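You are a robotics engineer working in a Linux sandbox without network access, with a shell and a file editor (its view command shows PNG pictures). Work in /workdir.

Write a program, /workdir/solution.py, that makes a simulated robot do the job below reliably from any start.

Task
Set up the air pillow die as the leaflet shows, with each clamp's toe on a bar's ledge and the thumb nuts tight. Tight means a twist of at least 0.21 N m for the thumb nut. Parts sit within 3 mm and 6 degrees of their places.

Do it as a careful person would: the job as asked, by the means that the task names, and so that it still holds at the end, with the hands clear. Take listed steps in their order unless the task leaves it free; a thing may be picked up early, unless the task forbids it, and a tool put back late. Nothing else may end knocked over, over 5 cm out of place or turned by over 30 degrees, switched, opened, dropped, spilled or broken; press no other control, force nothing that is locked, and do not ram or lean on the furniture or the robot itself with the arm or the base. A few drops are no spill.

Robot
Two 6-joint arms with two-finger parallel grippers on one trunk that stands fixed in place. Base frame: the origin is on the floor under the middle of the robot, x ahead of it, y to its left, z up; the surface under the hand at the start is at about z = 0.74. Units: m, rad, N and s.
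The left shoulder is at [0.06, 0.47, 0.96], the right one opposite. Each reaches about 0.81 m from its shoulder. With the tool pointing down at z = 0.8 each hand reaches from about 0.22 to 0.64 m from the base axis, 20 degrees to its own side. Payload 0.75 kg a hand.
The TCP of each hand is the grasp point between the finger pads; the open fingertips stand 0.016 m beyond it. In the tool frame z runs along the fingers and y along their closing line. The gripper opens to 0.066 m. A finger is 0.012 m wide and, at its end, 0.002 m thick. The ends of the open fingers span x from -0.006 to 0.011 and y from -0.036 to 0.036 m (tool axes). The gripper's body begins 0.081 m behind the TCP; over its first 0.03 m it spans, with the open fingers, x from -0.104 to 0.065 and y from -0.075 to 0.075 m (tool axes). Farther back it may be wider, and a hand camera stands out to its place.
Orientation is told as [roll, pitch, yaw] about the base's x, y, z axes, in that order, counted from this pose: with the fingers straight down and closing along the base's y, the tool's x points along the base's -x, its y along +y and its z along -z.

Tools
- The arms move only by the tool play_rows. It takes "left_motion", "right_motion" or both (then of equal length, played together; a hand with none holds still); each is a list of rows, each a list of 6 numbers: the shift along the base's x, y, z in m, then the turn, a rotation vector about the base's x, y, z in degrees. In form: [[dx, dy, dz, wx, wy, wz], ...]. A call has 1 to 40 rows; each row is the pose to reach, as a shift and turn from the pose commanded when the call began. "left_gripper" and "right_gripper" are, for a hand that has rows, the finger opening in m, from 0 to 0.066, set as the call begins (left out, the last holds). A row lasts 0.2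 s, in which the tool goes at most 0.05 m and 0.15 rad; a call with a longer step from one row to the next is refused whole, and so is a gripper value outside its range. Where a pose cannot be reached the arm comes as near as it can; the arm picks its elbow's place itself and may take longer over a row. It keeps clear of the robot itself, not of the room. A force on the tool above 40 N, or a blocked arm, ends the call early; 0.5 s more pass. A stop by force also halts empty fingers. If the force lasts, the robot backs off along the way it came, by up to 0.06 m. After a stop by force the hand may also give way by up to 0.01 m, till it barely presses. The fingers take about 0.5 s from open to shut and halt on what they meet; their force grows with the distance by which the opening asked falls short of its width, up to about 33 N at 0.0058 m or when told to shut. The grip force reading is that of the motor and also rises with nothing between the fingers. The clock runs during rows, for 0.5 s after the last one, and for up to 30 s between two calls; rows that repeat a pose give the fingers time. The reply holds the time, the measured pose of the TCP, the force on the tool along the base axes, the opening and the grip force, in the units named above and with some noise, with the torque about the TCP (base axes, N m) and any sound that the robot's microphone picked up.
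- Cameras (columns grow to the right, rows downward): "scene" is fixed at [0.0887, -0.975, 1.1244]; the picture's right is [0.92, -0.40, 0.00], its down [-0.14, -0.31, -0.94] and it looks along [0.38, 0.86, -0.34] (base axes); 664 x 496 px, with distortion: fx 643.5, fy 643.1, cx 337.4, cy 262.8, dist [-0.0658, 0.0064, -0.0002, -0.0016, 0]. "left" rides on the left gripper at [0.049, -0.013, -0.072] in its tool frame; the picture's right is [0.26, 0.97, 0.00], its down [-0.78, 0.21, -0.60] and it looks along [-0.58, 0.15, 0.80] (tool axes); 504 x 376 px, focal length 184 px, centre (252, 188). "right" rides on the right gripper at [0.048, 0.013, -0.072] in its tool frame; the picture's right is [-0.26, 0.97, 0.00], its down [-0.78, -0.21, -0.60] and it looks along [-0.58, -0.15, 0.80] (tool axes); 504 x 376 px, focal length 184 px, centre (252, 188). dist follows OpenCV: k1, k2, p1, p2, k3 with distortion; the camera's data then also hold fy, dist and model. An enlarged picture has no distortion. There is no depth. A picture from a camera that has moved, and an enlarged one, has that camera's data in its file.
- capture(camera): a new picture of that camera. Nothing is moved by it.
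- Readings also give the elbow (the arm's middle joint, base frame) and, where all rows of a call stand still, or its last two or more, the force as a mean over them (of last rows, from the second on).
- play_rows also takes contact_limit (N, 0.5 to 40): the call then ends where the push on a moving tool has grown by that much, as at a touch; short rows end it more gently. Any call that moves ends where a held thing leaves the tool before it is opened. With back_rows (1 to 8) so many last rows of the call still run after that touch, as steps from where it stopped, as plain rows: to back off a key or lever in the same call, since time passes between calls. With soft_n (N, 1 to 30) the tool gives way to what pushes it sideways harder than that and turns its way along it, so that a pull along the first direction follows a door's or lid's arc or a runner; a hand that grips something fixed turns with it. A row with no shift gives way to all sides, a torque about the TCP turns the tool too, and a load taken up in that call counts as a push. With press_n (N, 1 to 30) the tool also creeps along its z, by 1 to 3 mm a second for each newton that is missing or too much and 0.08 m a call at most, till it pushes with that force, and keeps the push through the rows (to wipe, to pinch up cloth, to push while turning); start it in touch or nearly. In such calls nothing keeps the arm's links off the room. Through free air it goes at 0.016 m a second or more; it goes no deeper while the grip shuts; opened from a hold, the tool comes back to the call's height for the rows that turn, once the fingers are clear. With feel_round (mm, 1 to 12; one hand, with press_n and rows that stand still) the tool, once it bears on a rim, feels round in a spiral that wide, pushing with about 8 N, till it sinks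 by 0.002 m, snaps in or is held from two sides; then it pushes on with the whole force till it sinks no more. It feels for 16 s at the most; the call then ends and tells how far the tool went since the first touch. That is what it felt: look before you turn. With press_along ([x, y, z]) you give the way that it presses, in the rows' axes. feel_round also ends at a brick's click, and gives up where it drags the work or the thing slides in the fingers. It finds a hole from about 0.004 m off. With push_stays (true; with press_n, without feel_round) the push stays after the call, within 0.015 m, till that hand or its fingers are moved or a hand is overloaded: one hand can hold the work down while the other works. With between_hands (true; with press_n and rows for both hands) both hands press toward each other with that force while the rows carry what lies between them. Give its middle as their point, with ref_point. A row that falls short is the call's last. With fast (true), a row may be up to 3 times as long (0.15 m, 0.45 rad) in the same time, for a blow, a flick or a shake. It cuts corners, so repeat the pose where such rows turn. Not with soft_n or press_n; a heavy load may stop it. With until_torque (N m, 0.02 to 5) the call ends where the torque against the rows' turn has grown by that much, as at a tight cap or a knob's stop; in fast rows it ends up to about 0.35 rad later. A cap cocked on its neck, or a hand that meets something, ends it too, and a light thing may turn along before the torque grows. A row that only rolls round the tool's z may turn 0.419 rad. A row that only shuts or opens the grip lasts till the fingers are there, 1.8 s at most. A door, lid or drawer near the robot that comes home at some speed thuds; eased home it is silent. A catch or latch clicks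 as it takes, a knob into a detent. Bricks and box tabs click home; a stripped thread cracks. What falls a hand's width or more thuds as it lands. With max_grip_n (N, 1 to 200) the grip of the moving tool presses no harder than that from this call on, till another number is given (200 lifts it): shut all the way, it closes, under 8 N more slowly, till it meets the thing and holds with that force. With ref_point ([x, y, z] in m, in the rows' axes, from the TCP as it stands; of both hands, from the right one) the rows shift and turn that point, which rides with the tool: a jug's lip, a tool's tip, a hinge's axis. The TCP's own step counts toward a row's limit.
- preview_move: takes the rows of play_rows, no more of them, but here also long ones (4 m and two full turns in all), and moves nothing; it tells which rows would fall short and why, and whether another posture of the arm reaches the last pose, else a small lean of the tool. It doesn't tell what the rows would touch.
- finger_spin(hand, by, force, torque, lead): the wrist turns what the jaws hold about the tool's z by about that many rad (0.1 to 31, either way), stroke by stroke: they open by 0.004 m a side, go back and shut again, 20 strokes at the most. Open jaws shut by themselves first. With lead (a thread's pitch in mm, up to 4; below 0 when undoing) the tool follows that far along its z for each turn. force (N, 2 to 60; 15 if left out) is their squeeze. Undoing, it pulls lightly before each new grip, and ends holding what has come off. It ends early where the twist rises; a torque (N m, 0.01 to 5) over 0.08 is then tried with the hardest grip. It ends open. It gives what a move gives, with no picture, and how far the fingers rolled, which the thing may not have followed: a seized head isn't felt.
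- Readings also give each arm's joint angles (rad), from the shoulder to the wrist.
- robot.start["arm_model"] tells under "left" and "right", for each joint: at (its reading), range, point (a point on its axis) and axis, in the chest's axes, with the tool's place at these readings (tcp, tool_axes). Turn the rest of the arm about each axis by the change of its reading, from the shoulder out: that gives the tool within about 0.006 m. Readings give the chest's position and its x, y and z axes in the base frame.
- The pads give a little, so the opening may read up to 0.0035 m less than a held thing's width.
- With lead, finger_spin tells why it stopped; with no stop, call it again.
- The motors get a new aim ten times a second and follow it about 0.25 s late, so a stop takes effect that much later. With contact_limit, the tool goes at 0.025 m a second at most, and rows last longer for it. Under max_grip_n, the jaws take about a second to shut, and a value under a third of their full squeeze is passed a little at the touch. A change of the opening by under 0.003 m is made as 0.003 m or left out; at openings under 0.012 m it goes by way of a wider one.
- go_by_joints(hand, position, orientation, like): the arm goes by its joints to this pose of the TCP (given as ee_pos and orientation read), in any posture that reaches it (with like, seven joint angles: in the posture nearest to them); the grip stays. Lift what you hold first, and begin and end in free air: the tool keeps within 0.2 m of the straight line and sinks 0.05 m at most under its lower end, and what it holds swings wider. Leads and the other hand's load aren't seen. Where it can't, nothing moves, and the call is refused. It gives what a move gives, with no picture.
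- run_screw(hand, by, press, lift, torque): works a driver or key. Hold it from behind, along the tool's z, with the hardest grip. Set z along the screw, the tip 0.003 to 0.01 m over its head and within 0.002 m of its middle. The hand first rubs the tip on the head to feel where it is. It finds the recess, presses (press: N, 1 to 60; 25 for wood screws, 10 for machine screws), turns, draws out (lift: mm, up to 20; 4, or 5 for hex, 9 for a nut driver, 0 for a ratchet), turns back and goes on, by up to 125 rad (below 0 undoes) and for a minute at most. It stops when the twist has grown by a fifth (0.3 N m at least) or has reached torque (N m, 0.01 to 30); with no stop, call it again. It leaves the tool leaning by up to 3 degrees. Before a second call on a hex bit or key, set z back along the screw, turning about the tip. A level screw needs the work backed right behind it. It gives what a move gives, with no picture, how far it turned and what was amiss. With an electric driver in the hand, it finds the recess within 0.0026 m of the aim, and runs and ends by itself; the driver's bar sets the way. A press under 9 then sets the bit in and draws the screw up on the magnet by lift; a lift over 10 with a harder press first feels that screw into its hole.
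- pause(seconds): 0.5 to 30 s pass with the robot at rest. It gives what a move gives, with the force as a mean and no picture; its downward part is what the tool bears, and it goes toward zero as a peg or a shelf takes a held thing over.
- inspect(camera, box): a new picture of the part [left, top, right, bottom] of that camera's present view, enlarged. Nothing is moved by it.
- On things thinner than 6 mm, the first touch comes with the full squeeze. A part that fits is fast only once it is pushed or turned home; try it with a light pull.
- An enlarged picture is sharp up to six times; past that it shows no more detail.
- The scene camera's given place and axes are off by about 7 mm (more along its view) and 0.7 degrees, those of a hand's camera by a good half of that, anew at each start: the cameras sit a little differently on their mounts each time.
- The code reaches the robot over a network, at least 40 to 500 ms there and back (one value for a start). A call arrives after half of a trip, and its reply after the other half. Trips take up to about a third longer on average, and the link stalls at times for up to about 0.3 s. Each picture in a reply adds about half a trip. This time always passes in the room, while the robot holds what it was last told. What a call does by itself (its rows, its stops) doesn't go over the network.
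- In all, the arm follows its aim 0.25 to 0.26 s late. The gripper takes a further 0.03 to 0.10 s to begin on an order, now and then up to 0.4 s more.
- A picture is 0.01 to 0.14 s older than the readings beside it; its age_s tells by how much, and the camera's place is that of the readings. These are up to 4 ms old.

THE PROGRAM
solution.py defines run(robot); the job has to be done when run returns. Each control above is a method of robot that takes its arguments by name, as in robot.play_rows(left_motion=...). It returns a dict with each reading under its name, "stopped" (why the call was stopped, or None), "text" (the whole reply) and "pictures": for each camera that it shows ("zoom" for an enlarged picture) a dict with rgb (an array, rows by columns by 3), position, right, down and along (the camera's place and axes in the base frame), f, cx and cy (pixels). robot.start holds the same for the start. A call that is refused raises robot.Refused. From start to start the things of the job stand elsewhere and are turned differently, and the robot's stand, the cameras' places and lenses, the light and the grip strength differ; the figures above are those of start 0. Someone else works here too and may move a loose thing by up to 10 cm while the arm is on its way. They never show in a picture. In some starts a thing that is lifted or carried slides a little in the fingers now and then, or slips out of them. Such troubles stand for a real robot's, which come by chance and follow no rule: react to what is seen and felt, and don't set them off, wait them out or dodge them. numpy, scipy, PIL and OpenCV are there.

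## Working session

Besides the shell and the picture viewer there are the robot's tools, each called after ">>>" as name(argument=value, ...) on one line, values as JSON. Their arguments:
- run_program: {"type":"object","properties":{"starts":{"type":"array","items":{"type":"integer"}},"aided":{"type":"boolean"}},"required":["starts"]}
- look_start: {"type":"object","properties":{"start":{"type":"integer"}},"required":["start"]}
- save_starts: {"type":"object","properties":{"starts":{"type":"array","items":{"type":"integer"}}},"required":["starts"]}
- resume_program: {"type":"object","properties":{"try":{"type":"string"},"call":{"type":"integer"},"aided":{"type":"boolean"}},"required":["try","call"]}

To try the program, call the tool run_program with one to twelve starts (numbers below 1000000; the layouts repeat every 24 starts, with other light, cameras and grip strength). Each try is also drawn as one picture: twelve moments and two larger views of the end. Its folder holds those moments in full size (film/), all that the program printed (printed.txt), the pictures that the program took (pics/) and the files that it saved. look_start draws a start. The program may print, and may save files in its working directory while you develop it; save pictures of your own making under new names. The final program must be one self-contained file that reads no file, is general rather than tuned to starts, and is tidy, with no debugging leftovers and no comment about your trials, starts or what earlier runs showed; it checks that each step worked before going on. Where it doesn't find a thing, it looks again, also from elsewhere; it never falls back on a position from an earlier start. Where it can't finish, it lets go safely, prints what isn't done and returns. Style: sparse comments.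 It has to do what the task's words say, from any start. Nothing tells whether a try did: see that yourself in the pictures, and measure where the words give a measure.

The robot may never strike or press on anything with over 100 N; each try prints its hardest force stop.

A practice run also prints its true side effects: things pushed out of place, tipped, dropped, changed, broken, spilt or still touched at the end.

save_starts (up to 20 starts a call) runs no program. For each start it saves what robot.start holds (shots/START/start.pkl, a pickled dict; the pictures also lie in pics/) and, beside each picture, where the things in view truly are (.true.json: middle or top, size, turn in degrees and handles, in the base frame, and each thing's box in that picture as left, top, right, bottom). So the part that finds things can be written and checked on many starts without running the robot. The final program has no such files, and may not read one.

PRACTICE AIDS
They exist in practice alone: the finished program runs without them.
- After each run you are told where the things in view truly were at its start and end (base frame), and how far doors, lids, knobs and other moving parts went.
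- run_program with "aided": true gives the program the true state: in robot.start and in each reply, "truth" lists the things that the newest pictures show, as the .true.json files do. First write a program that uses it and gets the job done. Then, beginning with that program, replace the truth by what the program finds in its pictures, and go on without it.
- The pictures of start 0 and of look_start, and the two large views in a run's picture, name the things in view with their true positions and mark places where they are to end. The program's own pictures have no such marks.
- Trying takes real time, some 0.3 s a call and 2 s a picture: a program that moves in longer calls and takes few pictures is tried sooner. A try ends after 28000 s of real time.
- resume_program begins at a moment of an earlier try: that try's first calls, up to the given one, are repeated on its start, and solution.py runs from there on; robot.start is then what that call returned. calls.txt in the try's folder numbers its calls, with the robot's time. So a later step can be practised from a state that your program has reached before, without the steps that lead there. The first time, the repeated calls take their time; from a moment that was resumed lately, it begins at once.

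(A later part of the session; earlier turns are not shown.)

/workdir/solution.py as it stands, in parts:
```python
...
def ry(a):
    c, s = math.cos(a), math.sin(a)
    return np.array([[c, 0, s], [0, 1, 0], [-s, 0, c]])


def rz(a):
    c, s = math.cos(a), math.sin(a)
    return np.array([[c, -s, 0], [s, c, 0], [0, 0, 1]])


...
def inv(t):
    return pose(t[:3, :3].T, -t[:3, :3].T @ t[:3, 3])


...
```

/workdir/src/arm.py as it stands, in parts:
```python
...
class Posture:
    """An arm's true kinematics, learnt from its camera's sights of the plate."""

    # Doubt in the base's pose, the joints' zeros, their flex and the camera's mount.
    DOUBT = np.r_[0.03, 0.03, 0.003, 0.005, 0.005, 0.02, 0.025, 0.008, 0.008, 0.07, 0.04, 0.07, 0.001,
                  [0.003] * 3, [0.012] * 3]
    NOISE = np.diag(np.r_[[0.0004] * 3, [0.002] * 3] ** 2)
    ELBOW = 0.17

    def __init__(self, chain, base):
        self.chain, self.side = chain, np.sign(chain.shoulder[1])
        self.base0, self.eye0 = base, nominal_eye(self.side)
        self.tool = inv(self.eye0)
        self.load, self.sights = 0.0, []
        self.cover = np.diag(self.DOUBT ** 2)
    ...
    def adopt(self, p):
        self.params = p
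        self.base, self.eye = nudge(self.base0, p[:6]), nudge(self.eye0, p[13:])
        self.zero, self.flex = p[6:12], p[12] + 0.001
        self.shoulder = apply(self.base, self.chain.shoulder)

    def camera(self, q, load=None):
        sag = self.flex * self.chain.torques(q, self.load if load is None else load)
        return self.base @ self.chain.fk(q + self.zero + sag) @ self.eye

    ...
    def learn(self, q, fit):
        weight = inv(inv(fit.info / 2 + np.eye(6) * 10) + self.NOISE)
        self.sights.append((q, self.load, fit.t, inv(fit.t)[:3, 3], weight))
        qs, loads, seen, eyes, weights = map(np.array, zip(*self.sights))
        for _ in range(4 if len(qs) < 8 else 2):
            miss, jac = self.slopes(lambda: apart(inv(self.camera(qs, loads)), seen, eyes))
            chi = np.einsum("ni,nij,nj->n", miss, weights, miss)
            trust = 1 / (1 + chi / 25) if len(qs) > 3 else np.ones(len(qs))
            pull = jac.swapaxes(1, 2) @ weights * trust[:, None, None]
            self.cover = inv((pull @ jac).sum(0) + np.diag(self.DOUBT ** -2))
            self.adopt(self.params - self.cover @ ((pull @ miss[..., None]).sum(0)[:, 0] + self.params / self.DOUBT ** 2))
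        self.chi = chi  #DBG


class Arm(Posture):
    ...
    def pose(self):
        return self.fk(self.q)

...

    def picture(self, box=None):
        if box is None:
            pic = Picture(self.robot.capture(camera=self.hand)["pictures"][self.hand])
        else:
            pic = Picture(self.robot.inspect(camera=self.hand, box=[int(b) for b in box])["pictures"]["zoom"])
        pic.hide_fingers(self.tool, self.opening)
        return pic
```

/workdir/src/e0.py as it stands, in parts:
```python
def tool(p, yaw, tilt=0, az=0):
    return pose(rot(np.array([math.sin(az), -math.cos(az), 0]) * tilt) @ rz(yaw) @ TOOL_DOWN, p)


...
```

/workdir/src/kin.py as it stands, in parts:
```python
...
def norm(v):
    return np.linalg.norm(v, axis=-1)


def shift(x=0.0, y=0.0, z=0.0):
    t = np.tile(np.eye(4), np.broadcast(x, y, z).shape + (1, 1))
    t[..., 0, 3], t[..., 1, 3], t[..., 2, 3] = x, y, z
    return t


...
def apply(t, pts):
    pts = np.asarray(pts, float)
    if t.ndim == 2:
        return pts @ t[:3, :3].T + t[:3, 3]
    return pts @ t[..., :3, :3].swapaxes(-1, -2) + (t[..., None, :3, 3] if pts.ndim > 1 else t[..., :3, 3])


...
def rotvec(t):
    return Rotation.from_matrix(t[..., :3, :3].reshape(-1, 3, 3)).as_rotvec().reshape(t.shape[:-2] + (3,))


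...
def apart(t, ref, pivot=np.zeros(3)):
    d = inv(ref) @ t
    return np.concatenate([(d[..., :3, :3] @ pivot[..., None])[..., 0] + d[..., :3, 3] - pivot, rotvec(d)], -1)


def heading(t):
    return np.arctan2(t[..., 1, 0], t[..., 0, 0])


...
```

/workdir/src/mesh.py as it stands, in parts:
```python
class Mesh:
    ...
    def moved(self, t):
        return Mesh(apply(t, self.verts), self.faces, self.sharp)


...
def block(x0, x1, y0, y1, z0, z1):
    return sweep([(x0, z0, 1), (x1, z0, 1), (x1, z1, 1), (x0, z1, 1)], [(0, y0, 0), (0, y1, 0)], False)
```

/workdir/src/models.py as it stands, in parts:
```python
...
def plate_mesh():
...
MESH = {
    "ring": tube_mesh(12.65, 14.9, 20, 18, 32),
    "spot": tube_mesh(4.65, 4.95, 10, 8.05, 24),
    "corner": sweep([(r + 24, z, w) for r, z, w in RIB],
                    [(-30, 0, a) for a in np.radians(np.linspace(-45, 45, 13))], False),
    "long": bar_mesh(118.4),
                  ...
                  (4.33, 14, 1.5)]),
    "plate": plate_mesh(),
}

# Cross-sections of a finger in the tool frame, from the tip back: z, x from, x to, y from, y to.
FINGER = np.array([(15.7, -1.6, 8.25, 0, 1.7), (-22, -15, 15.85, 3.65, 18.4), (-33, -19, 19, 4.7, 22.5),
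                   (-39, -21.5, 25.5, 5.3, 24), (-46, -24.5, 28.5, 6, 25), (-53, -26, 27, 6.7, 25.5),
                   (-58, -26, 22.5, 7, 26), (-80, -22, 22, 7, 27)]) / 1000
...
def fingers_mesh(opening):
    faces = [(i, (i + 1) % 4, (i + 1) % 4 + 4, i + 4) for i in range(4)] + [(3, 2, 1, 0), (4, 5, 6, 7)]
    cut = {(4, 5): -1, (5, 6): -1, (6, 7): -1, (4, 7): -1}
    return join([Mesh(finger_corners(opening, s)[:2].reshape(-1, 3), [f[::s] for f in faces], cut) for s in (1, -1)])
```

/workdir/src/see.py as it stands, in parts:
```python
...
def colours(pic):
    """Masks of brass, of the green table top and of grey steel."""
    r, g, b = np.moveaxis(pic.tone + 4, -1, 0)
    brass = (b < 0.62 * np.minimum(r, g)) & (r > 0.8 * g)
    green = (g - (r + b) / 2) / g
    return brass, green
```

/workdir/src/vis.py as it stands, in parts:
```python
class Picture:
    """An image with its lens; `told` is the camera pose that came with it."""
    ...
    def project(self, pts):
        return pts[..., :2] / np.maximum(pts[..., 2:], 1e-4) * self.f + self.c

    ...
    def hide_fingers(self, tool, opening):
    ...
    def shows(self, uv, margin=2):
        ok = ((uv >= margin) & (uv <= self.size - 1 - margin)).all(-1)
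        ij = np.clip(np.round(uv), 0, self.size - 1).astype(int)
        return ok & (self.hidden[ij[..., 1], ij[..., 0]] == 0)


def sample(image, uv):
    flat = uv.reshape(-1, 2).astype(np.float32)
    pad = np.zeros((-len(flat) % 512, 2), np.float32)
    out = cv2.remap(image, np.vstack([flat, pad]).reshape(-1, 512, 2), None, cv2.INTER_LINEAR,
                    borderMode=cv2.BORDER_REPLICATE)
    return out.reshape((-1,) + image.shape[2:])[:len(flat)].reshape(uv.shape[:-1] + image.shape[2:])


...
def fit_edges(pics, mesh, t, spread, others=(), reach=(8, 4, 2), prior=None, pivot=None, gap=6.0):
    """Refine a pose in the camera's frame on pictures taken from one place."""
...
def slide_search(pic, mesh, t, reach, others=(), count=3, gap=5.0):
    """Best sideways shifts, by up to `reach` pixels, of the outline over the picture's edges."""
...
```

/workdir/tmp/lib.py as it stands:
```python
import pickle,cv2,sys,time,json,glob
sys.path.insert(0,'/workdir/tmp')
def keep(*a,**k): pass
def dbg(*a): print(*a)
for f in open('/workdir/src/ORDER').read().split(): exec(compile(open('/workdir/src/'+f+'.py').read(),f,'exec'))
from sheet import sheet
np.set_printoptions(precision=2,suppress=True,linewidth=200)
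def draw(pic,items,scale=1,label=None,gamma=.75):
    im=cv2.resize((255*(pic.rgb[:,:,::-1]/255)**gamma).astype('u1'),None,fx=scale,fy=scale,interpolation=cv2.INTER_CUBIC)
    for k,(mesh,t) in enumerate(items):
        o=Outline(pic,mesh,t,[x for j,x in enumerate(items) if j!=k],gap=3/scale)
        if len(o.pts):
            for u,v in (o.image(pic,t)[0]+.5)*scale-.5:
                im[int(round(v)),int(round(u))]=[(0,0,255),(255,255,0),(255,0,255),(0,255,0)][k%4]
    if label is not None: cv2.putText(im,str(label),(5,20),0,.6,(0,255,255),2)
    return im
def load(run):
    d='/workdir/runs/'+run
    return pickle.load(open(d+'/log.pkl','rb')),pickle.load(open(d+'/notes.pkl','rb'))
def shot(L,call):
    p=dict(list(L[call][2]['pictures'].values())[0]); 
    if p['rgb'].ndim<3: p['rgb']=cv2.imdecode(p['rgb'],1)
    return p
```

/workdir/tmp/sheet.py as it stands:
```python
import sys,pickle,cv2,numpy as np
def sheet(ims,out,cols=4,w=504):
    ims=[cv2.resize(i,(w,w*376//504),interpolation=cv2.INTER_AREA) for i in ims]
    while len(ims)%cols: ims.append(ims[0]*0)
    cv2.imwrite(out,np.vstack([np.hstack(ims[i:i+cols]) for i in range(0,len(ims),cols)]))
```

```bash
cd /workdir; python - <<'E'
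s=open('/workdir/src/arm.py').read()
s=s.replace("np.r_[[0.0004] * 3, [0.002] * 3]","np.r_[[0.00025] * 3, [0.0012] * 3]").replace("chi / 25","chi / 15").replace("p[12] + 0.001","p[12]").replace("0.07, 0.001,","0.07, 0.0005,").replace("[0.003] * 3, [0.012] * 3]","[0.001] * 3, [0.007] * 3]")
open('/workdir/src/arm.py','w').write(s)
E
python tmp/t.py | grep rms; cat > tmp/t2.py <<'E'
exec(open('/workdir/tmp/lib.py').read()); exec(open('/workdir/src/see.py').read())
ims=[]
for s in (0,3,5,9,14,20,25,31):
    st=pickle.load(open(f'shots/{s}/start.pkl','rb'))
    pic=Picture(st['pictures']['right'])
    brass,green=colours(pic)
    im=cv2.cvtColor(np.clip(green*600+60,0,255).astype('u1'),8); im[brass]=(0,120,255)
    ims+=[pic.rgb[:,:,::-1],im]
sheet(ims,'tmp/a.png')
E
python tmp/t2.py
```

```text
012_start1 left t 2.2 min score 0.27 rms tcp [0.19 0.23 0.19 0.86 1.19 0.92] chi [0.94 1.62 4.81]
012_start1 right t 2.0 min score 0.72 rms tcp [0.21 0.25 0.27 1.21 1.   0.8 ] chi [ 0.94  2.23 12.23]
012_start17 left t 1.9 min score 0.77 rms tcp [0.14 0.15 0.18 0.64 0.75 0.65] chi [0.32 0.98 1.34]
012_start17 right t 2.0 min score 0.78 rms tcp [0.17 0.17 0.14 0.83 0.79 0.62] chi [0.56 1.37 3.62]
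012_start2 left t 2.0 min score 0.41 rms tcp [0.19 0.23 0.21 1.07 0.68 0.73] chi [0.54 2.46 6.43]
012_start2 right t 2.1 min score 0.69 rms tcp [0.19 0.17 0.27 0.92 0.83 0.73] chi [ 0.58  1.42 10.81]
012_start9 left t 2.2 min score 0.62 rms tcp [0.18 0.16 0.21 0.57 0.88 0.94] chi [ 0.63  1.79 27.54]
012_start9 right t 2.1 min score 0.52 rms tcp [0.24 0.16 0.26 1.05 1.01 0.82] chi [0.52 2.16 8.32]
```

View /workdir/tmp/a.png

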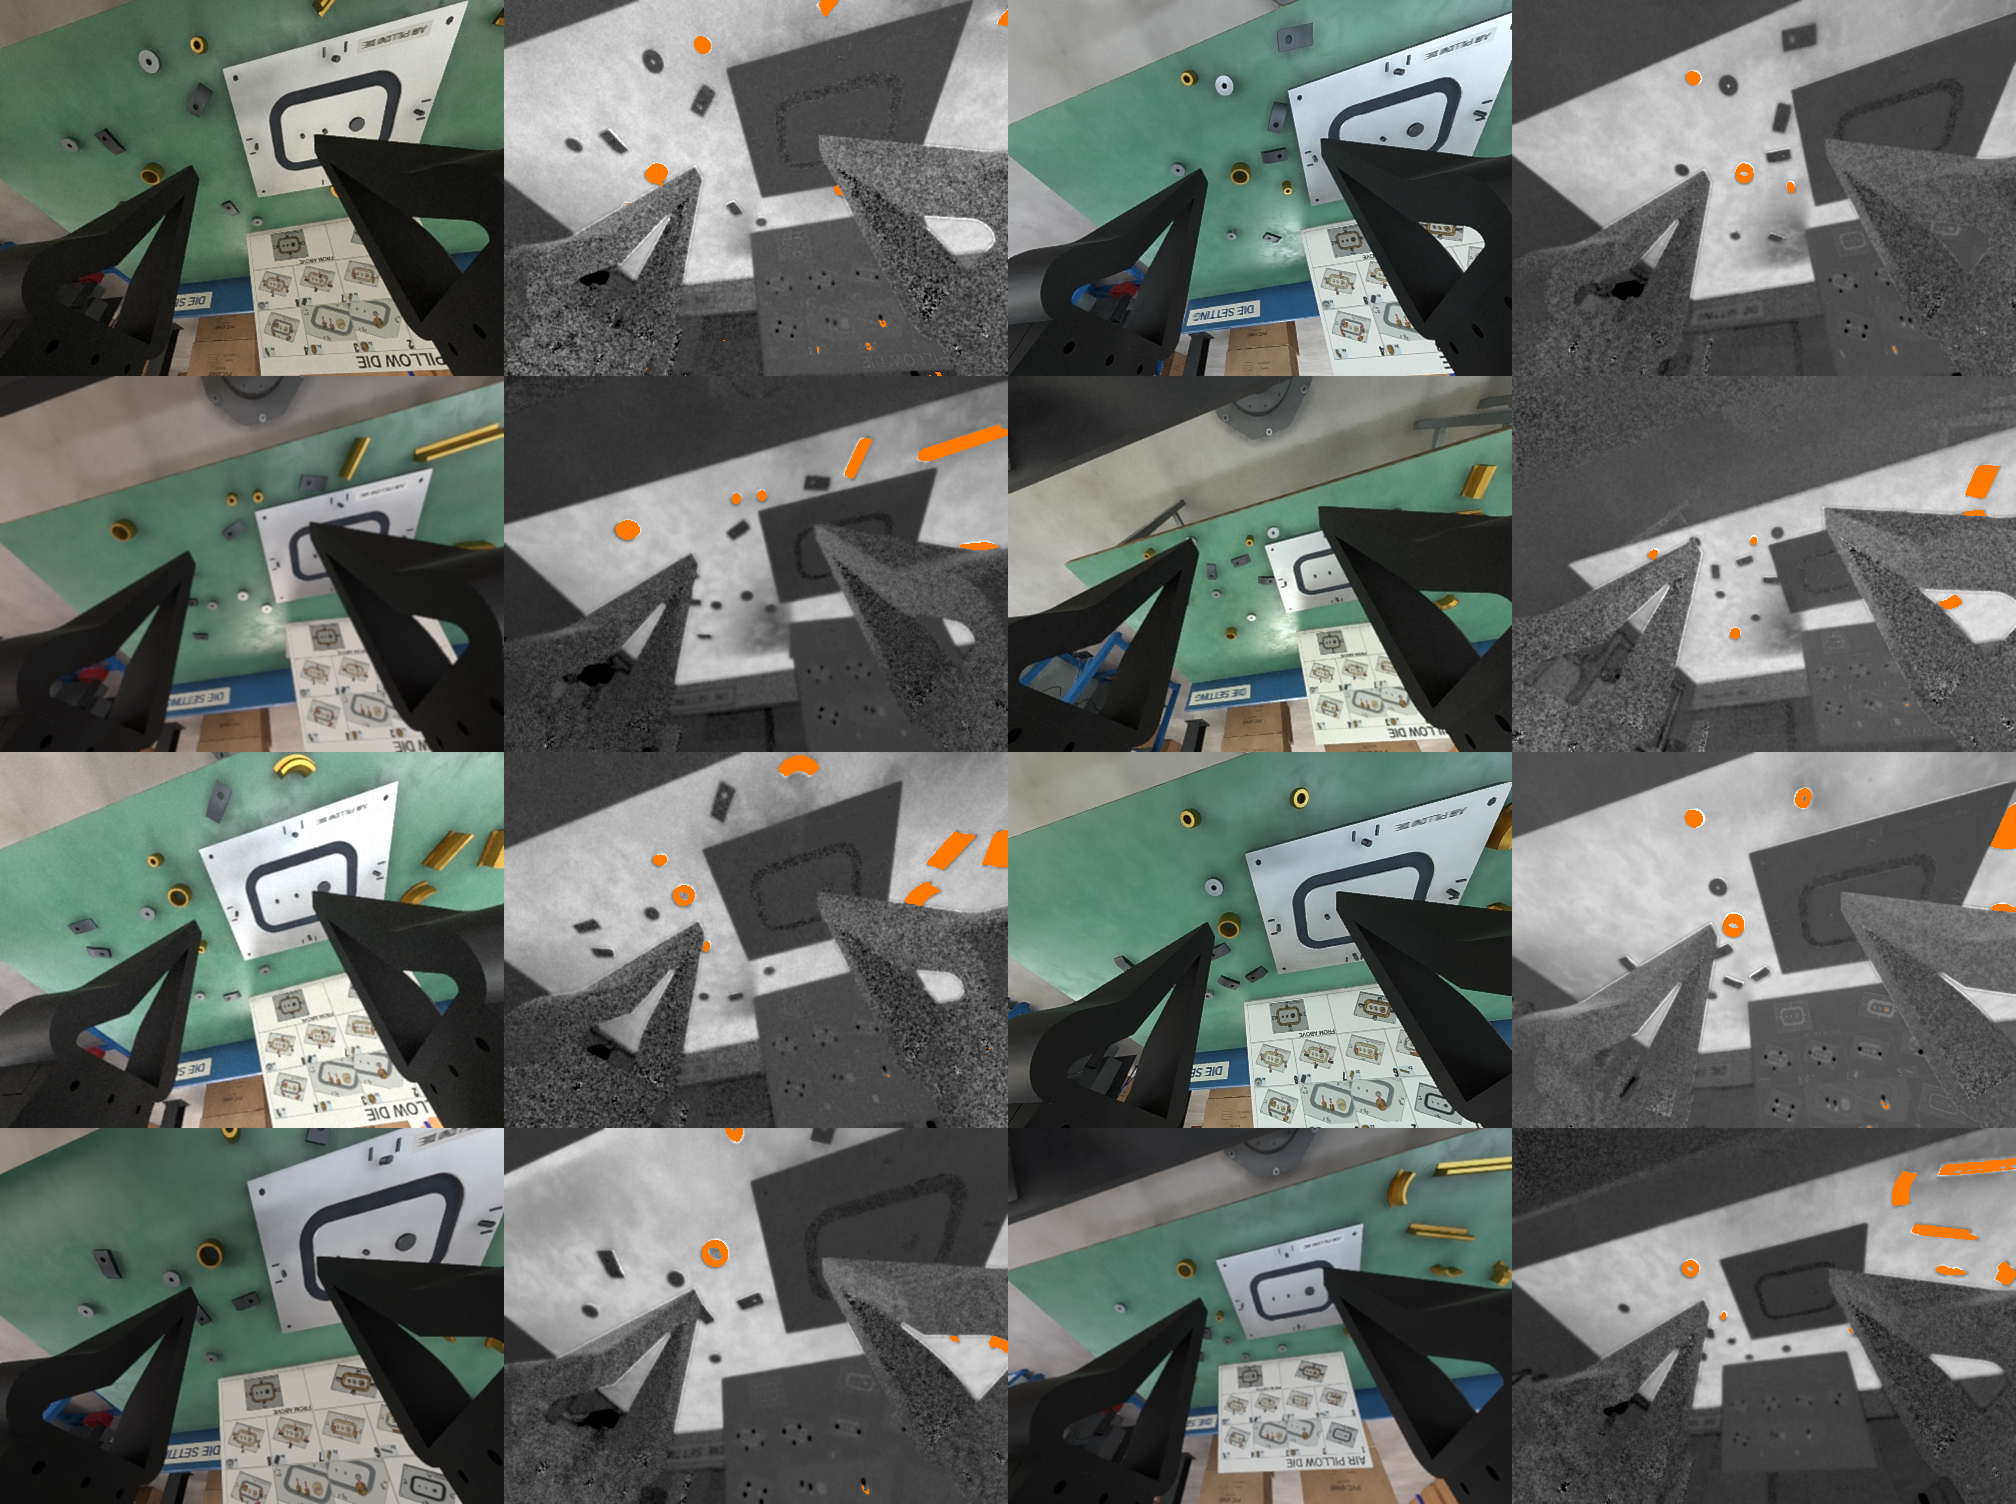

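```bash
cd /workdir; cat > src/world.py <<'E'


TABLE = -0.016
ABOVE = 0.044
COUNT = {"ring": 1, "spot": 2, "corner": 4, "long": 2, "short": 2, "clamp": 4, "nut": 4}
BRASS = ("ring", "spot", "corner", "long", "short")
ROUND = ("ring", "spot", "nut")
STUDS = [rz(k * PI / 2) @ shift(d) for k, d in enumerate((0.102, 0.132, 0.102, 0.132))]
SEATS = {
    "ring": [shift(0, 0.04)],
    "spot": [shift(0, -0.0121), shift(0, -0.05)],
    "corner": [shift(0.03 * x, 0.06 * y, -0.006) @ rz(math.atan2(y, x)) @ shift(0.03) for x in (1, -1) for y in (1, -1)],
    "long": [rz(a) @ shift(0.06, 0, -0.006) for a in (0, PI)],
    "short": [rz(a) @ shift(0.09, 0, -0.006) for a in (PI / 2, -PI / 2)],
    "clamp": STUDS,
    "nut": [t @ shift(z=0.01) for t in STUDS],
}


def box(x0, x1, y0, y1, z0, z1, round_=0.0, frame=np.eye(4)):
    low, high = np.array([x0, y0, z0]) / 1000, np.array([x1, y1, z1]) / 1000
    return frame @ shift(*(low + high) / 2), (high - low) / 2, round_ / 1000


def post(r, z0, z1, frame=np.eye(4)):
    return box(-r, r, -r, r, z0, z1, r, frame)


def rib(half, frame=np.eye(4)):
    return [box(-6, 6, -half, half, 0, 25, 0, frame), box(-3.5, 3.5, -half, half, 0, 32, 0, frame),
            box(0, 12, -half, half, 0, 5.7, 0, frame)]


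SOLID = {
    "ring": [post(20, 0, 26)],
    "spot": [post(10, 0, 26)],
    "corner": [b for a in np.radians([-30, 0, 30]) for b in rib(9, shift(-0.03) @ rz(a) @ shift(0.0297))],
    "long": rib(59.2),
    "short": rib(29.2),
    "clamp": [box(-26, 14, -12, 12, 0, 10), box(-34, 0, -12, 12, 0, 6)],
    "nut": [post(14, 0, 14)],
}
FIXED = [box(-220, 900, -900, 900, -100, -16), box(-125, 125, -155, 155, -50, 0), post(12, -9, 7, SEATS["ring"][0]),
         *(post(4, -9, 9, t) for t in SEATS["spot"]), *(post(4, -9, 16, t) for t in STUDS),
         *(box(4, 16, y, y + 2.8, -9, 3.8, 0, t) for t in STUDS for y in (12.7, -15.5))]


def finger_points(opening):
    depth = np.array([15.7, 13, 10, 7, 4, 0, -5, -10, -16, -22, -28, -34, -40, -46, -53, -60]) / 1000
    x0, x1, y0, y1 = (np.interp(-depth, -FINGER[:, 0], FINGER[:, k]) for k in range(1, 5))
    return np.vstack([np.c_[x0 + (x1 - x0) * u, s * (opening / 2 + y0 + (y1 - y0) * v), depth, (0.0157 - depth) * 0.05]
                      for s in (1, -1) for u in (0, 0.33, 0.67, 1) for v in (0, 1)])


def body_points(side):
    """Points on the gripper's body, each with the room that it should be given."""
    rail = [(x, y, z, 4) for x in (-24, 0, 24) for y in np.linspace(-76, 76, 14) for z in (-66, -99)]
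    cube = [(x, y - 13 * side, z, 3) for x, z in ((45, -63), (56, -64), (63, -69), (70, -75), (72, -90))
            for y in (-13, -4, 4, 13)]
    depth_camera = [(x, y, z, 5) for x, z in ((-100, -92), (-111, -114), (-85, -98), (-70, -105), (-55, -112),
                                              (-62, -138), (-87, -126)) for y in (-23, -8, 8, 23)]
    wrist = [(0, 0, z, 42) for z in range(-120, -241, -30)]
    return np.array(rail + cube + depth_camera + wrist) / 1000


def part_points(part):
    mesh = part.mesh
    a, b = mesh.verts[mesh.edges].swapaxes(0, 1)
    pts = np.vstack([a + (b - a) * f for f in np.linspace(0, 1, int(norm(b - a).max() / 0.008) + 2)])
    pts = pts[np.unique(np.round(pts / 0.005), axis=0, return_index=True)[1]]
    return np.c_[pts, np.zeros(len(pts))]


def clearance(boxes, poses, cloud, cap=0.02):
    """For each pose, the least room between the cloud's points and the boxes."""
    pts = apply(poses.reshape(-1, 4, 4), cloud[:, :3]).reshape(-1, 3).astype(np.float32)
    pad = np.tile(cloud[:, 3], len(pts) // len(cloud))
    room = np.full(len(pts), cap)
    low = np.flatnonzero(pts[:, 2] - pad < 0.035 + cap)
    for frame, half, radius in boxes:
        reach = np.abs(frame[:3, :3]) @ half + cap
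        near = low if frame[2, 3] + reach[2] < 0.035 + cap else np.arange(len(pts))
        for k in (1, 0, 2):
            near = near[np.abs(pts[near, k] - frame[k, 3]) < reach[k] + pad[near]]
        if len(near):
            d = np.abs((pts[near] - frame[:3, 3]) @ frame[:3, :3]) - half + [radius, radius, 0]
            flat = norm(np.maximum(d[:, :2], 0)) + np.minimum(d[:, :2].max(1), 0) - radius
            gap = np.hypot(np.maximum(flat, 0), np.maximum(d[:, 2], 0)) + np.minimum(np.maximum(flat, d[:, 2]), 0)
            room[near] = np.minimum(room[near], gap - pad[near])
    return room.reshape(poses.shape[:-2] + (len(cloud),)).min(-1)


class Part:
    def __init__(self, kind, where):
        self.kind, self.mesh, self.pose, self.seat = kind, MESH[kind], where, None

    @property
    def centre(self):
        return apply(self.pose, self.mesh.centre)

    def boxes(self, where=None):
        return [((self.pose if where is None else where) @ t, half, r) for t, half, r in SOLID[self.kind]]


class Bench:
    """What is known to stand where."""

    def __init__(self, base):
        self.base, self.parts, self.leaflet = base, [], None

    def boxes(self, skip=None):
        out = FIXED + [box(-300, 195, -620, 620, 0, 840, 0, self.base)]
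        if self.leaflet is not None:
            out.append(box(-6, 90, -222, 222, -20, 310, 0, self.leaflet @ ry(PI / 6)))
        return out + [b for p in self.parts if p is not skip for b in p.boxes()]

    def level(self, place):
        return np.where((np.abs(place[..., 0]) < 0.125) & (np.abs(place[..., 1]) < 0.155), 0.0, TABLE)

    def on_table(self, place, margin=0.0):
        x, y = place[..., 0], place[..., 1]
        return (x > margin - 0.22) & (x < 0.36 - margin) & (np.abs(y) < 0.69 - margin)
E
cat >> src/models.py <<'E'
E
python - <<'E'
s=open('/workdir/src/models.py').read()
s=s.replace('''    "plate": plate_mesh(),
''','''    "plate": plate_mesh(),
    "leaflet": block(0, 3, -213.5, 213.5, 0, 302).moved(ry(PI / 6)),
''')
open('/workdir/src/models.py','w').write(s)
E
cat > src/see.py <<'E'


def silhouette(pic, mesh, t, mask=None, scale=1.0):
    mask = np.zeros(np.round(pic.size[::-1] * scale).astype(int), np.uint8) if mask is None else mask
    cam = apply(t, mesh.verts)
    if cam[:, 2].max() > 0.01:
        cam[:, 2] = np.maximum(cam[:, 2], 0.003)
        uv = np.round(((pic.project(cam) + 0.5) * scale - 0.5) * 8).astype(np.int32)
        for k in np.flatnonzero(((inv(t)[:3, 3] - mesh.anchors) * mesh.normals).sum(1) > 0):
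            cv2.fillPoly(mask, [uv[list(mesh.faces[k])]], 1, shift=3)
    return mask


def grown(mask, pixels):
    disc = cv2.getStructuringElement(cv2.MORPH_ELLIPSE, (2 * int(pixels) + 1,) * 2)
    return cv2.dilate(mask.astype(np.uint8), disc) > 0


def on_level(pic, cam, uv, z):
    """Where the rays of pixels meet a level plane; rays that do not go down end far away."""
    rays = pic.rays(uv) @ cam[:3, :3].T
    return cam[:3, 3] + rays * (cam[2, 3] - z) / np.maximum(-rays[..., 2:], 1e-3)


def zoom_box(pic, uv, margin=1.35):
    low, high = uv.min(0), uv.max(0)
    size = pic.size * np.clip(((high - low + 8) * margin / pic.size).max(), 0.2, 1)
    corner = np.clip((low + high - size) / 2, 0, pic.size - size)
    return np.round(np.r_[corner, corner + size])


class View:
    """A hand camera's picture, split into brass, steel and bare table."""

    def __init__(self, bench, arm, box=None):
        self.bench, self.arm, self.pic = bench, arm, arm.picture(box)

    @property
    def cam(self):
        return self.arm.camera(self.arm.q)

    def others(self, skip=None):
        eye = inv(self.cam)
        out = [(p.mesh, eye @ p.pose) for p in self.bench.parts if p is not skip]
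        held = self.arm.held
        return out + ([(held.mesh, self.arm.tool @ inv(self.arm.grasp))] if held not in (None, skip) else [])

    def split(self):
        pic, eye = self.pic, inv(self.cam)
        r, g, b = np.moveaxis(pic.tone, -1, 0)
        self.ground = on_level(pic, self.cam, np.moveaxis(np.indices(pic.size).T, 0, 0), TABLE)
        self.open = (pic.hidden == 0) & self.bench.on_table(self.ground, -0.03)
        if self.bench.leaflet is not None:
            self.open &= ~grown(silhouette(pic, MESH["leaflet"], eye @ self.bench.leaflet), pic.f / 70)
        plate = grown(silhouette(pic, MESH["slab"], eye), pic.f / 110)
        self.bare = self.open & ~plate & self.bench.on_table(self.ground, 0.006)
        self.brass = (b + 4 < 0.62 * (np.minimum(r, g) + 4)) & (r > 0.8 * g) & self.open
        self.steel = (g - (r + b) / 2 < 0.07 * (g + 60)) & self.bare & ~grown(self.brass, pic.f / 110)
        return self

    def mask(self, kind):
        """The pixels that have a kind's colour, and those where that can be told."""
        return (self.brass, self.open) if kind in BRASS else (self.steel, self.bare)

    def zoom(self, mesh, where):
        return View(self.bench, self.arm, zoom_box(self.pic, np.clip(
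            self.pic.project(apply(inv(self.cam) @ where, mesh.verts)), 0, self.pic.size)))

    def fit(self, part, where, spread, reach=0.004):
        """A part's pose from its edges; the spread is about the world's axes."""
        t = inv(self.cam) @ where
        axes = np.kron(np.eye(2), where[:3, :3])
        px = max(reach * self.pic.f / max(apply(t, part.mesh.centre)[2], 0.05), 3)
        fit = fit_edges([self.pic], part.mesh, t, axes.T @ np.diag(np.square(spread)) @ axes, self.others(part),
                        reach=[r for r in (px, px / 2, px / 4) if r > 3] + [3], gap=5)
        fit.t = self.cam @ fit.t
        return fit


def standing(kind):
    return [0.01, 0.01, 0.0007, 0.004, 0.004, 0.001 if kind in ROUND else 0.2]


def guesses(view, kinds, blob, free):
    """Poses whose silhouettes cover a blob best."""
    pic, cam, scale = view.pic, view.cam, 0.25
    small = [cv2.resize(m.astype(np.float32), None, fx=scale, fy=scale, interpolation=cv2.INTER_AREA) for m in (blob, free)]
    wide = [np.pad(m, 16) for m in small]
    middle = np.argwhere(blob).mean(0)[::-1]
    floor = float(view.bench.level(on_level(pic, cam, middle, 0.008)))
    out = []
    for kind in kinds:
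        mesh = MESH[kind]
        for yaw in np.arange(1 if kind in ROUND else 30) * PI / 15:
            def placed(uv):
                return shift(*on_level(pic, cam, uv, floor + mesh.centre[2])) @ rz(yaw) @ shift(*-mesh.centre)
            shape = silhouette(pic, mesh, inv(cam) @ placed(middle), scale=scale).astype(np.float32)
            if shape.sum() > 0.3 * small[0].sum():
                inside, outside = (cv2.matchTemplate(m, shape, cv2.TM_CCORR) for m in wide)
                cover = inside / (small[0].sum() + 1.5 * outside)
                v, u = np.unravel_index(cover.argmax(), cover.shape)
                out.append((cover.max(), kind, placed(middle + (np.array([u, v]) - 16) / scale)))
    out.sort(key=lambda g: -g[0])
    return [g for g in out[:8] if g[0] > 0.8 * out[0][0]]


def identify(view, blob, brass):
    """The part that a blob of the wide picture shows, or None."""
    close = View(view.bench, view.arm, zoom_box(view.pic, np.argwhere(blob)[:, ::-1], 1.6)).split()
    pic, kinds = close.pic, [k for k in COUNT if (k in BRASS) == brass]
    colour, told = close.mask(kinds[0])
    for mesh, t in close.others():
        told = told & ~grown(silhouette(pic, mesh, t), 3)
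    near = sample(grown(blob, 2).astype(np.uint8), view.pic.project(pic.rays(np.indices(pic.size).T))) > 0
    blob, free = colour & told & near, told & ~colour
    best, best_worth = None, 1.2
    for _, kind, where in guesses(close, kinds, blob, free) if blob.sum() > 200 else []:
        part = Part(kind, where)
        fit = close.fit(part, where, standing(kind))
        shape = silhouette(pic, part.mesh, inv(close.cam) @ fit.t) > 0
        whole = (pic.shows(pic.project(apply(inv(close.cam) @ fit.t, part.mesh.verts)))).mean()
        worth = fit.score + (shape & blob).sum() / (blob.sum() + 1.5 * (shape & free).sum())
        keep("guess", kind=kind, t=fit.t, score=fit.score, worth=worth, whole=whole, cam=close.cam)  #DBG
        if worth > best_worth and fit.score > 0.45 and whole > 0.7 and (shape & told).sum() > 0.6 * shape.sum():
            part.pose, best, best_worth = fit.t, part, worth
    dbg("identify", best and best.kind, best and best.centre * 1000, best and math.degrees(heading(best.pose)), best_worth)  #DBG
    return best


def scan(view):
    """Forget loose parts that have gone from their places, and add the ones that are new."""
    bench, pic, eye = view.bench, view.split().pic, inv(view.cam)
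    shapes = {p: silhouette(pic, p.mesh, eye @ p.pose) > 0 for p in bench.parts}
    known = np.zeros_like(view.open)
    if view.arm.held:
        known = grown(silhouette(pic, view.arm.held.mesh, view.arm.tool @ inv(view.arm.grasp)), 8)
    piles = sum(shapes.values(), known.astype(int))
    for part, shape in shapes.items():
        colour, told = view.mask(part.kind)
        seen = shape & told & (piles == 1)
        steep = view.cam[2, 3] - TABLE > 0.35 * norm(part.centre - view.cam[:3, 3])
        if part.seat is None and steep and seen.sum() > max(60, 0.4 * shape.sum()) and colour[seen].mean() < 0.4:
            dbg("gone", part.kind, part.centre * 1000, colour[seen].mean())  #DBG
            bench.parts.remove(part)
        else:
            known |= grown(shape, 2 + 0.002 * pic.f / max(apply(eye, part.centre)[2], 0.05))
    rays = view.ground - view.cam[:3, 3]
    depth, fall = rays @ view.cam[:3, 2], -rays[..., 2] / norm(rays)
    clear = view.open & (fall > 0.55) & (norm(rays) < 0.55)
    for brass, colour in ((True, view.brass), (False, view.steel)):
        count, labels = cv2.connectedComponents(cv2.morphologyEx((colour & ~known).astype(np.uint8), cv2.MORPH_OPEN, np.ones((3, 3))))
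        for blob in (labels == k for k in range(1, count)):
            area = ((depth[blob] / pic.f) ** 2 * depth[blob] / norm(rays[blob]) / fall[blob]).sum()
            rim = grown(blob, 3) & ~blob
            if 1.6e-4 < area < 0.012 and clear[blob].mean() > 0.7 and (view.open if brass else view.bare)[rim].mean() > 0.68:
                part = identify(view, blob, brass)
                if part:
                    bench.add(part)
    return clear


def sight_plate(view):
    """Teach the arm where its camera is; tells whether the plate was seen."""
    arm, pic, cam, plate = view.arm, view.pic, view.cam, MESH["plate"]
    guess, doubt, others = inv(cam), 5 * arm.doubt(arm.q), view.others()
    spread = np.sqrt(np.diag(doubt))
    blur = pic.f * (spread[3:].max() + spread[:3].max() / max(cam[2, 3], 0.05))

    def refine(t, reach):
        return fit_edges([pic], plate, t, doubt, others, reach, guess, cam[:3, 3])

    fit = refine(guess, (max(min(blur, 8), 3), 3, 2))
    if blur > 8 and fit.score < 0.75:
        seeds = [s for roll in np.linspace(-0.15, 0.15, 7) for s in slide_search(pic, plate, rz(roll) @ guess, min(blur, 80))]
        seeds.sort(key=lambda s: -s[0])
        fit = max([fit] + [refine(t, (16, 12, 8, 4, 2)) for _, t in seeds[:8]], key=lambda f: f.score)
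        fit = max([fit] + [refine(t, (8, 4, 2)) for _, t in slide_search(pic, plate, fit.t, 20)], key=lambda f: f.score)
    miss = apart(fit.t, guess, cam[:3, 3])
    good = fit.score > 0.62 and fit.count > 70 and miss @ inv(doubt) @ miss < 12
    keep("plate", hand=arm.hand, q=arm.q, fit=fit, cam=cam, good=good, load=arm.load, tcp=apply(inv(fit.t), arm.tool[:3, 3]) - arm.pose[:3, 3])  #DBG
    if not good and fit.count > 70: dbg("plate?", fit.score, fit.count, miss * 1000)  #DBG
    if good:
        arm.learn(arm.q, fit)
    return good


def sight_fingers(arm):
    """Measure how the camera sits on the gripper."""
    wide, close = (Picture(arm.shot(box)) for box in (None, (168, 100, 336, 226)))
    mesh, pivot = fingers_mesh(arm.opening), arm.eye0[:3, 3]
    fit = fit_edges([wide], mesh, arm.tool, [0.004] * 6, reach=(16, 12, 8, 4), pivot=pivot, gap=4)
    fit = fit_edges([wide, close], mesh, fit.t, [0.004] * 6, reach=(8, 4, 2, 2), prior=arm.tool, pivot=pivot, gap=4)
    dbg("fingers", arm.hand, fit.score, apart(fit.t, arm.tool, pivot) * 1000)  #DBG
    if fit.score > 0.8:
        arm.tool, arm.eye0 = fit.t, inv(fit.t)
        arm.adopt(arm.params)
    return fit.score > 0.8


def find_plate(pic):
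    """The plate's pose in the scene camera's frame."""
    plate = MESH["plate"]
    seeds = [s for x in (0.4, 0.56) for y in (-0.15, -0.05, 0.05, 0.15)
             for s in slide_search(pic, plate, inv(pic.told) @ shift(x, y, 0.74 - TABLE), 70, count=2)]
    seeds.sort(key=lambda s: -s[0])
    return max((fit_edges([pic], plate, t, [0.06] * 3 + [0.015, 0.015, 0.025], reach=(12, 8, 4, 2))
                for _, t in seeds[:8]), key=lambda f: f.score)


def find_leaflet(pic, cam, starts, spread, others=()):
    mesh, eye = MESH["leaflet"], inv(cam)
    fits = [fit_edges([pic], mesh, eye @ t, [spread, spread, 0.003, 0.008, 0.008, 4 * spread], others, (16, 10, 6, 3), pivot=np.zeros(3))
            for t in starts]
    best = max(fits, key=lambda f: f.score)
    best.t = cam @ best.t
    return best
E
python - <<'E'
s=open('/workdir/src/models.py').read()
s=s.replace('''    "plate": plate_mesh(),
''','''    "plate": plate_mesh(),
    "slab": block(-125, 125, -155, 155, -16, 0),
''')
open('/workdir/src/models.py','w').write(s)
s=open('/workdir/src/arm.py').read()
a=s.index("    def picture(")
s=s[:a]+'''    def shot(self, box=None):
        if box is None:
            return self.robot.capture(camera=self.hand)["pictures"][self.hand]
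        return self.robot.inspect(camera=self.hand, box=[int(b) for b in box])["pictures"]["zoom"]

    def picture(self, box=None):
        pic = Picture(self.shot(box))
        pic.hide_fingers(self.tool, self.opening)
        return pic
'''
open('/workdir/src/arm.py','w').write(s)
s=open('/workdir/src/see.py').read()
s=s.replace("np.moveaxis(np.indices(pic.size).T, 0, 0)","np.indices(pic.size).T")
open('/workdir/src/see.py','w').write(s)
s=open('/workdir/src/world.py').read()
s=s.replace('''    def level(self''','''    def add(self, part):
        """A new sighting replaces what it overlaps, and the oldest of its kind if there are too many."""
        loose = [p for p in self.parts if p.seat is None]
        clash = [p for p in loose if clearance(p.boxes(), part.pose, part_points(part)) < -0.003]
        same = [p for p in self.parts if p.kind == part.kind and p not in clash]
        if len(same) >= COUNT[part.kind]:
            clash += sorted((p for p in same if p in loose), key=lambda p: norm(p.centre - part.centre))[:1]
        self.parts = [p for p in self.parts if p not in clash] + [part]

    def level(self''')
open('/workdir/src/world.py','w').write(s)
E
echo "kin mesh models vis arm world see" > src/ORDER
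cat > tmp/t2.py <<'E'
exec(open('/workdir/tmp/lib.py').read())
ims=[]
for s in range(24):
    st=pickle.load(open(f'shots/{s}/start.pkl','rb'))
    pic=Picture(st['pictures']['scene']); t0=time.time(); f=find_plate(pic); cam=inv(f.t)
    seeds=[]
    for y in (-.15,0,.15):
      for yaw in (-.2,-.1,0,.1,.2):
        for sc,t in slide_search(pic,MESH['leaflet'],f.t@shift(.24,y,TABLE)@rz(yaw),60,count=1):
            w=cam@t; p=on_level(pic,cam,pic.project(t[:3,3]),TABLE)
            seeds.append((sc,shift(*p)@rz(yaw)))
    seeds.sort(key=lambda s:-s[0])
    l=find_leaflet(pic,cam,[t for _,t in seeds[:8]],.05)
    print(s,'%.2f %.2f'%(f.score,l.score),l.t[:3,3]*1000,np.degrees(rotvec(l.t)),'%.1f'%(time.time()-t0))
    ims.append(draw(pic,[(MESH['leaflet'],inv(cam)@l.t),(MESH['plate'],f.t)]))
sheet(ims[:12],'tmp/a.png')
E
python tmp/t2.py
```

```text
0 0.83 0.77 [254.69   0.13 -13.09] [-0.14  0.1   0.87] 0.3
1 0.81 0.79 [ 242.76 -123.97  -14.12] [-0.2   0.02  0.64] 0.3
2 0.70 0.72 [246.64  56.83 -11.83] [ 0.14  0.18 -7.1 ] 0.3
3 0.77 0.70 [220.08  11.96 -11.47] [ 0.13  0.37 -1.76] 0.3
4 0.79 0.79 [260.99 -91.19 -13.27] [0.12 0.1  6.6 ] 0.3
5 0.75 0.84 [255.86  58.35 -13.23] [ 0.24 -0.02 -6.29] 0.3
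6 0.77 0.78 [ 252.89 -123.54  -12.96] [0.02 0.11 8.51] 0.3
7 0.81 0.65 [249.4  -78.61 -14.5 ] [-0.15  0.02 -3.3 ] 0.3
8 0.79 0.68 [218.17  65.93 -12.25] [ 0.25  0.19 -5.75] 0.3
9 0.74 0.83 [264.06  67.   -12.98] [-0.16  0.17 -5.3 ] 0.3
10 0.85 0.80 [243.96   0.63 -13.07] [-0.19 -0.09  9.1 ] 0.3
11 0.76 0.77 [255.6   -4.   -12.45] [ 0.14  0.22 -4.08] 0.3
12 0.78 0.75 [257.09 -18.2  -15.35] [-0.23 -0.12  4.39] 0.3
13 0.74 0.76 [232.02  -1.14 -12.57] [0.12 0.21 1.39] 0.3
14 0.79 0.68 [266.58  25.29 -12.57] [-0.15  0.24  2.07] 0.3
15 0.74 0.79 [247.46 -11.77 -12.43] [  0.14   0.21 -10.47] 0.3
16 0.71 0.68 [264.34 -34.25 -13.85] [ 0.21 -0.01 -3.91] 0.3
17 0.82 0.79 [200.17  85.6  -12.64] [-0.15  0.07  5.05] 0.3
18 0.83 0.78 [246.1  110.17 -14.22] [-0.28  0.06 -5.09] 0.3
19 0.80 0.74 [248.01 -27.7  -13.81] [-0.2  -0.07  3.32] 0.3
20 0.87 0.77 [228.72 -50.08 -14.02] [-0.31 -0.02 -0.91] 0.3
21 0.85 0.74 [189.36 -66.38 -14.15] [-0.22 -0.13  1.38] 0.3
22 0.76 0.74 [173.92 -28.14 -12.43] [0.07 0.19 2.35] 0.3
23 0.87 0.79 [259.    65.81 -13.76] [-0.18 -0.07 -5.54] 0.3
```

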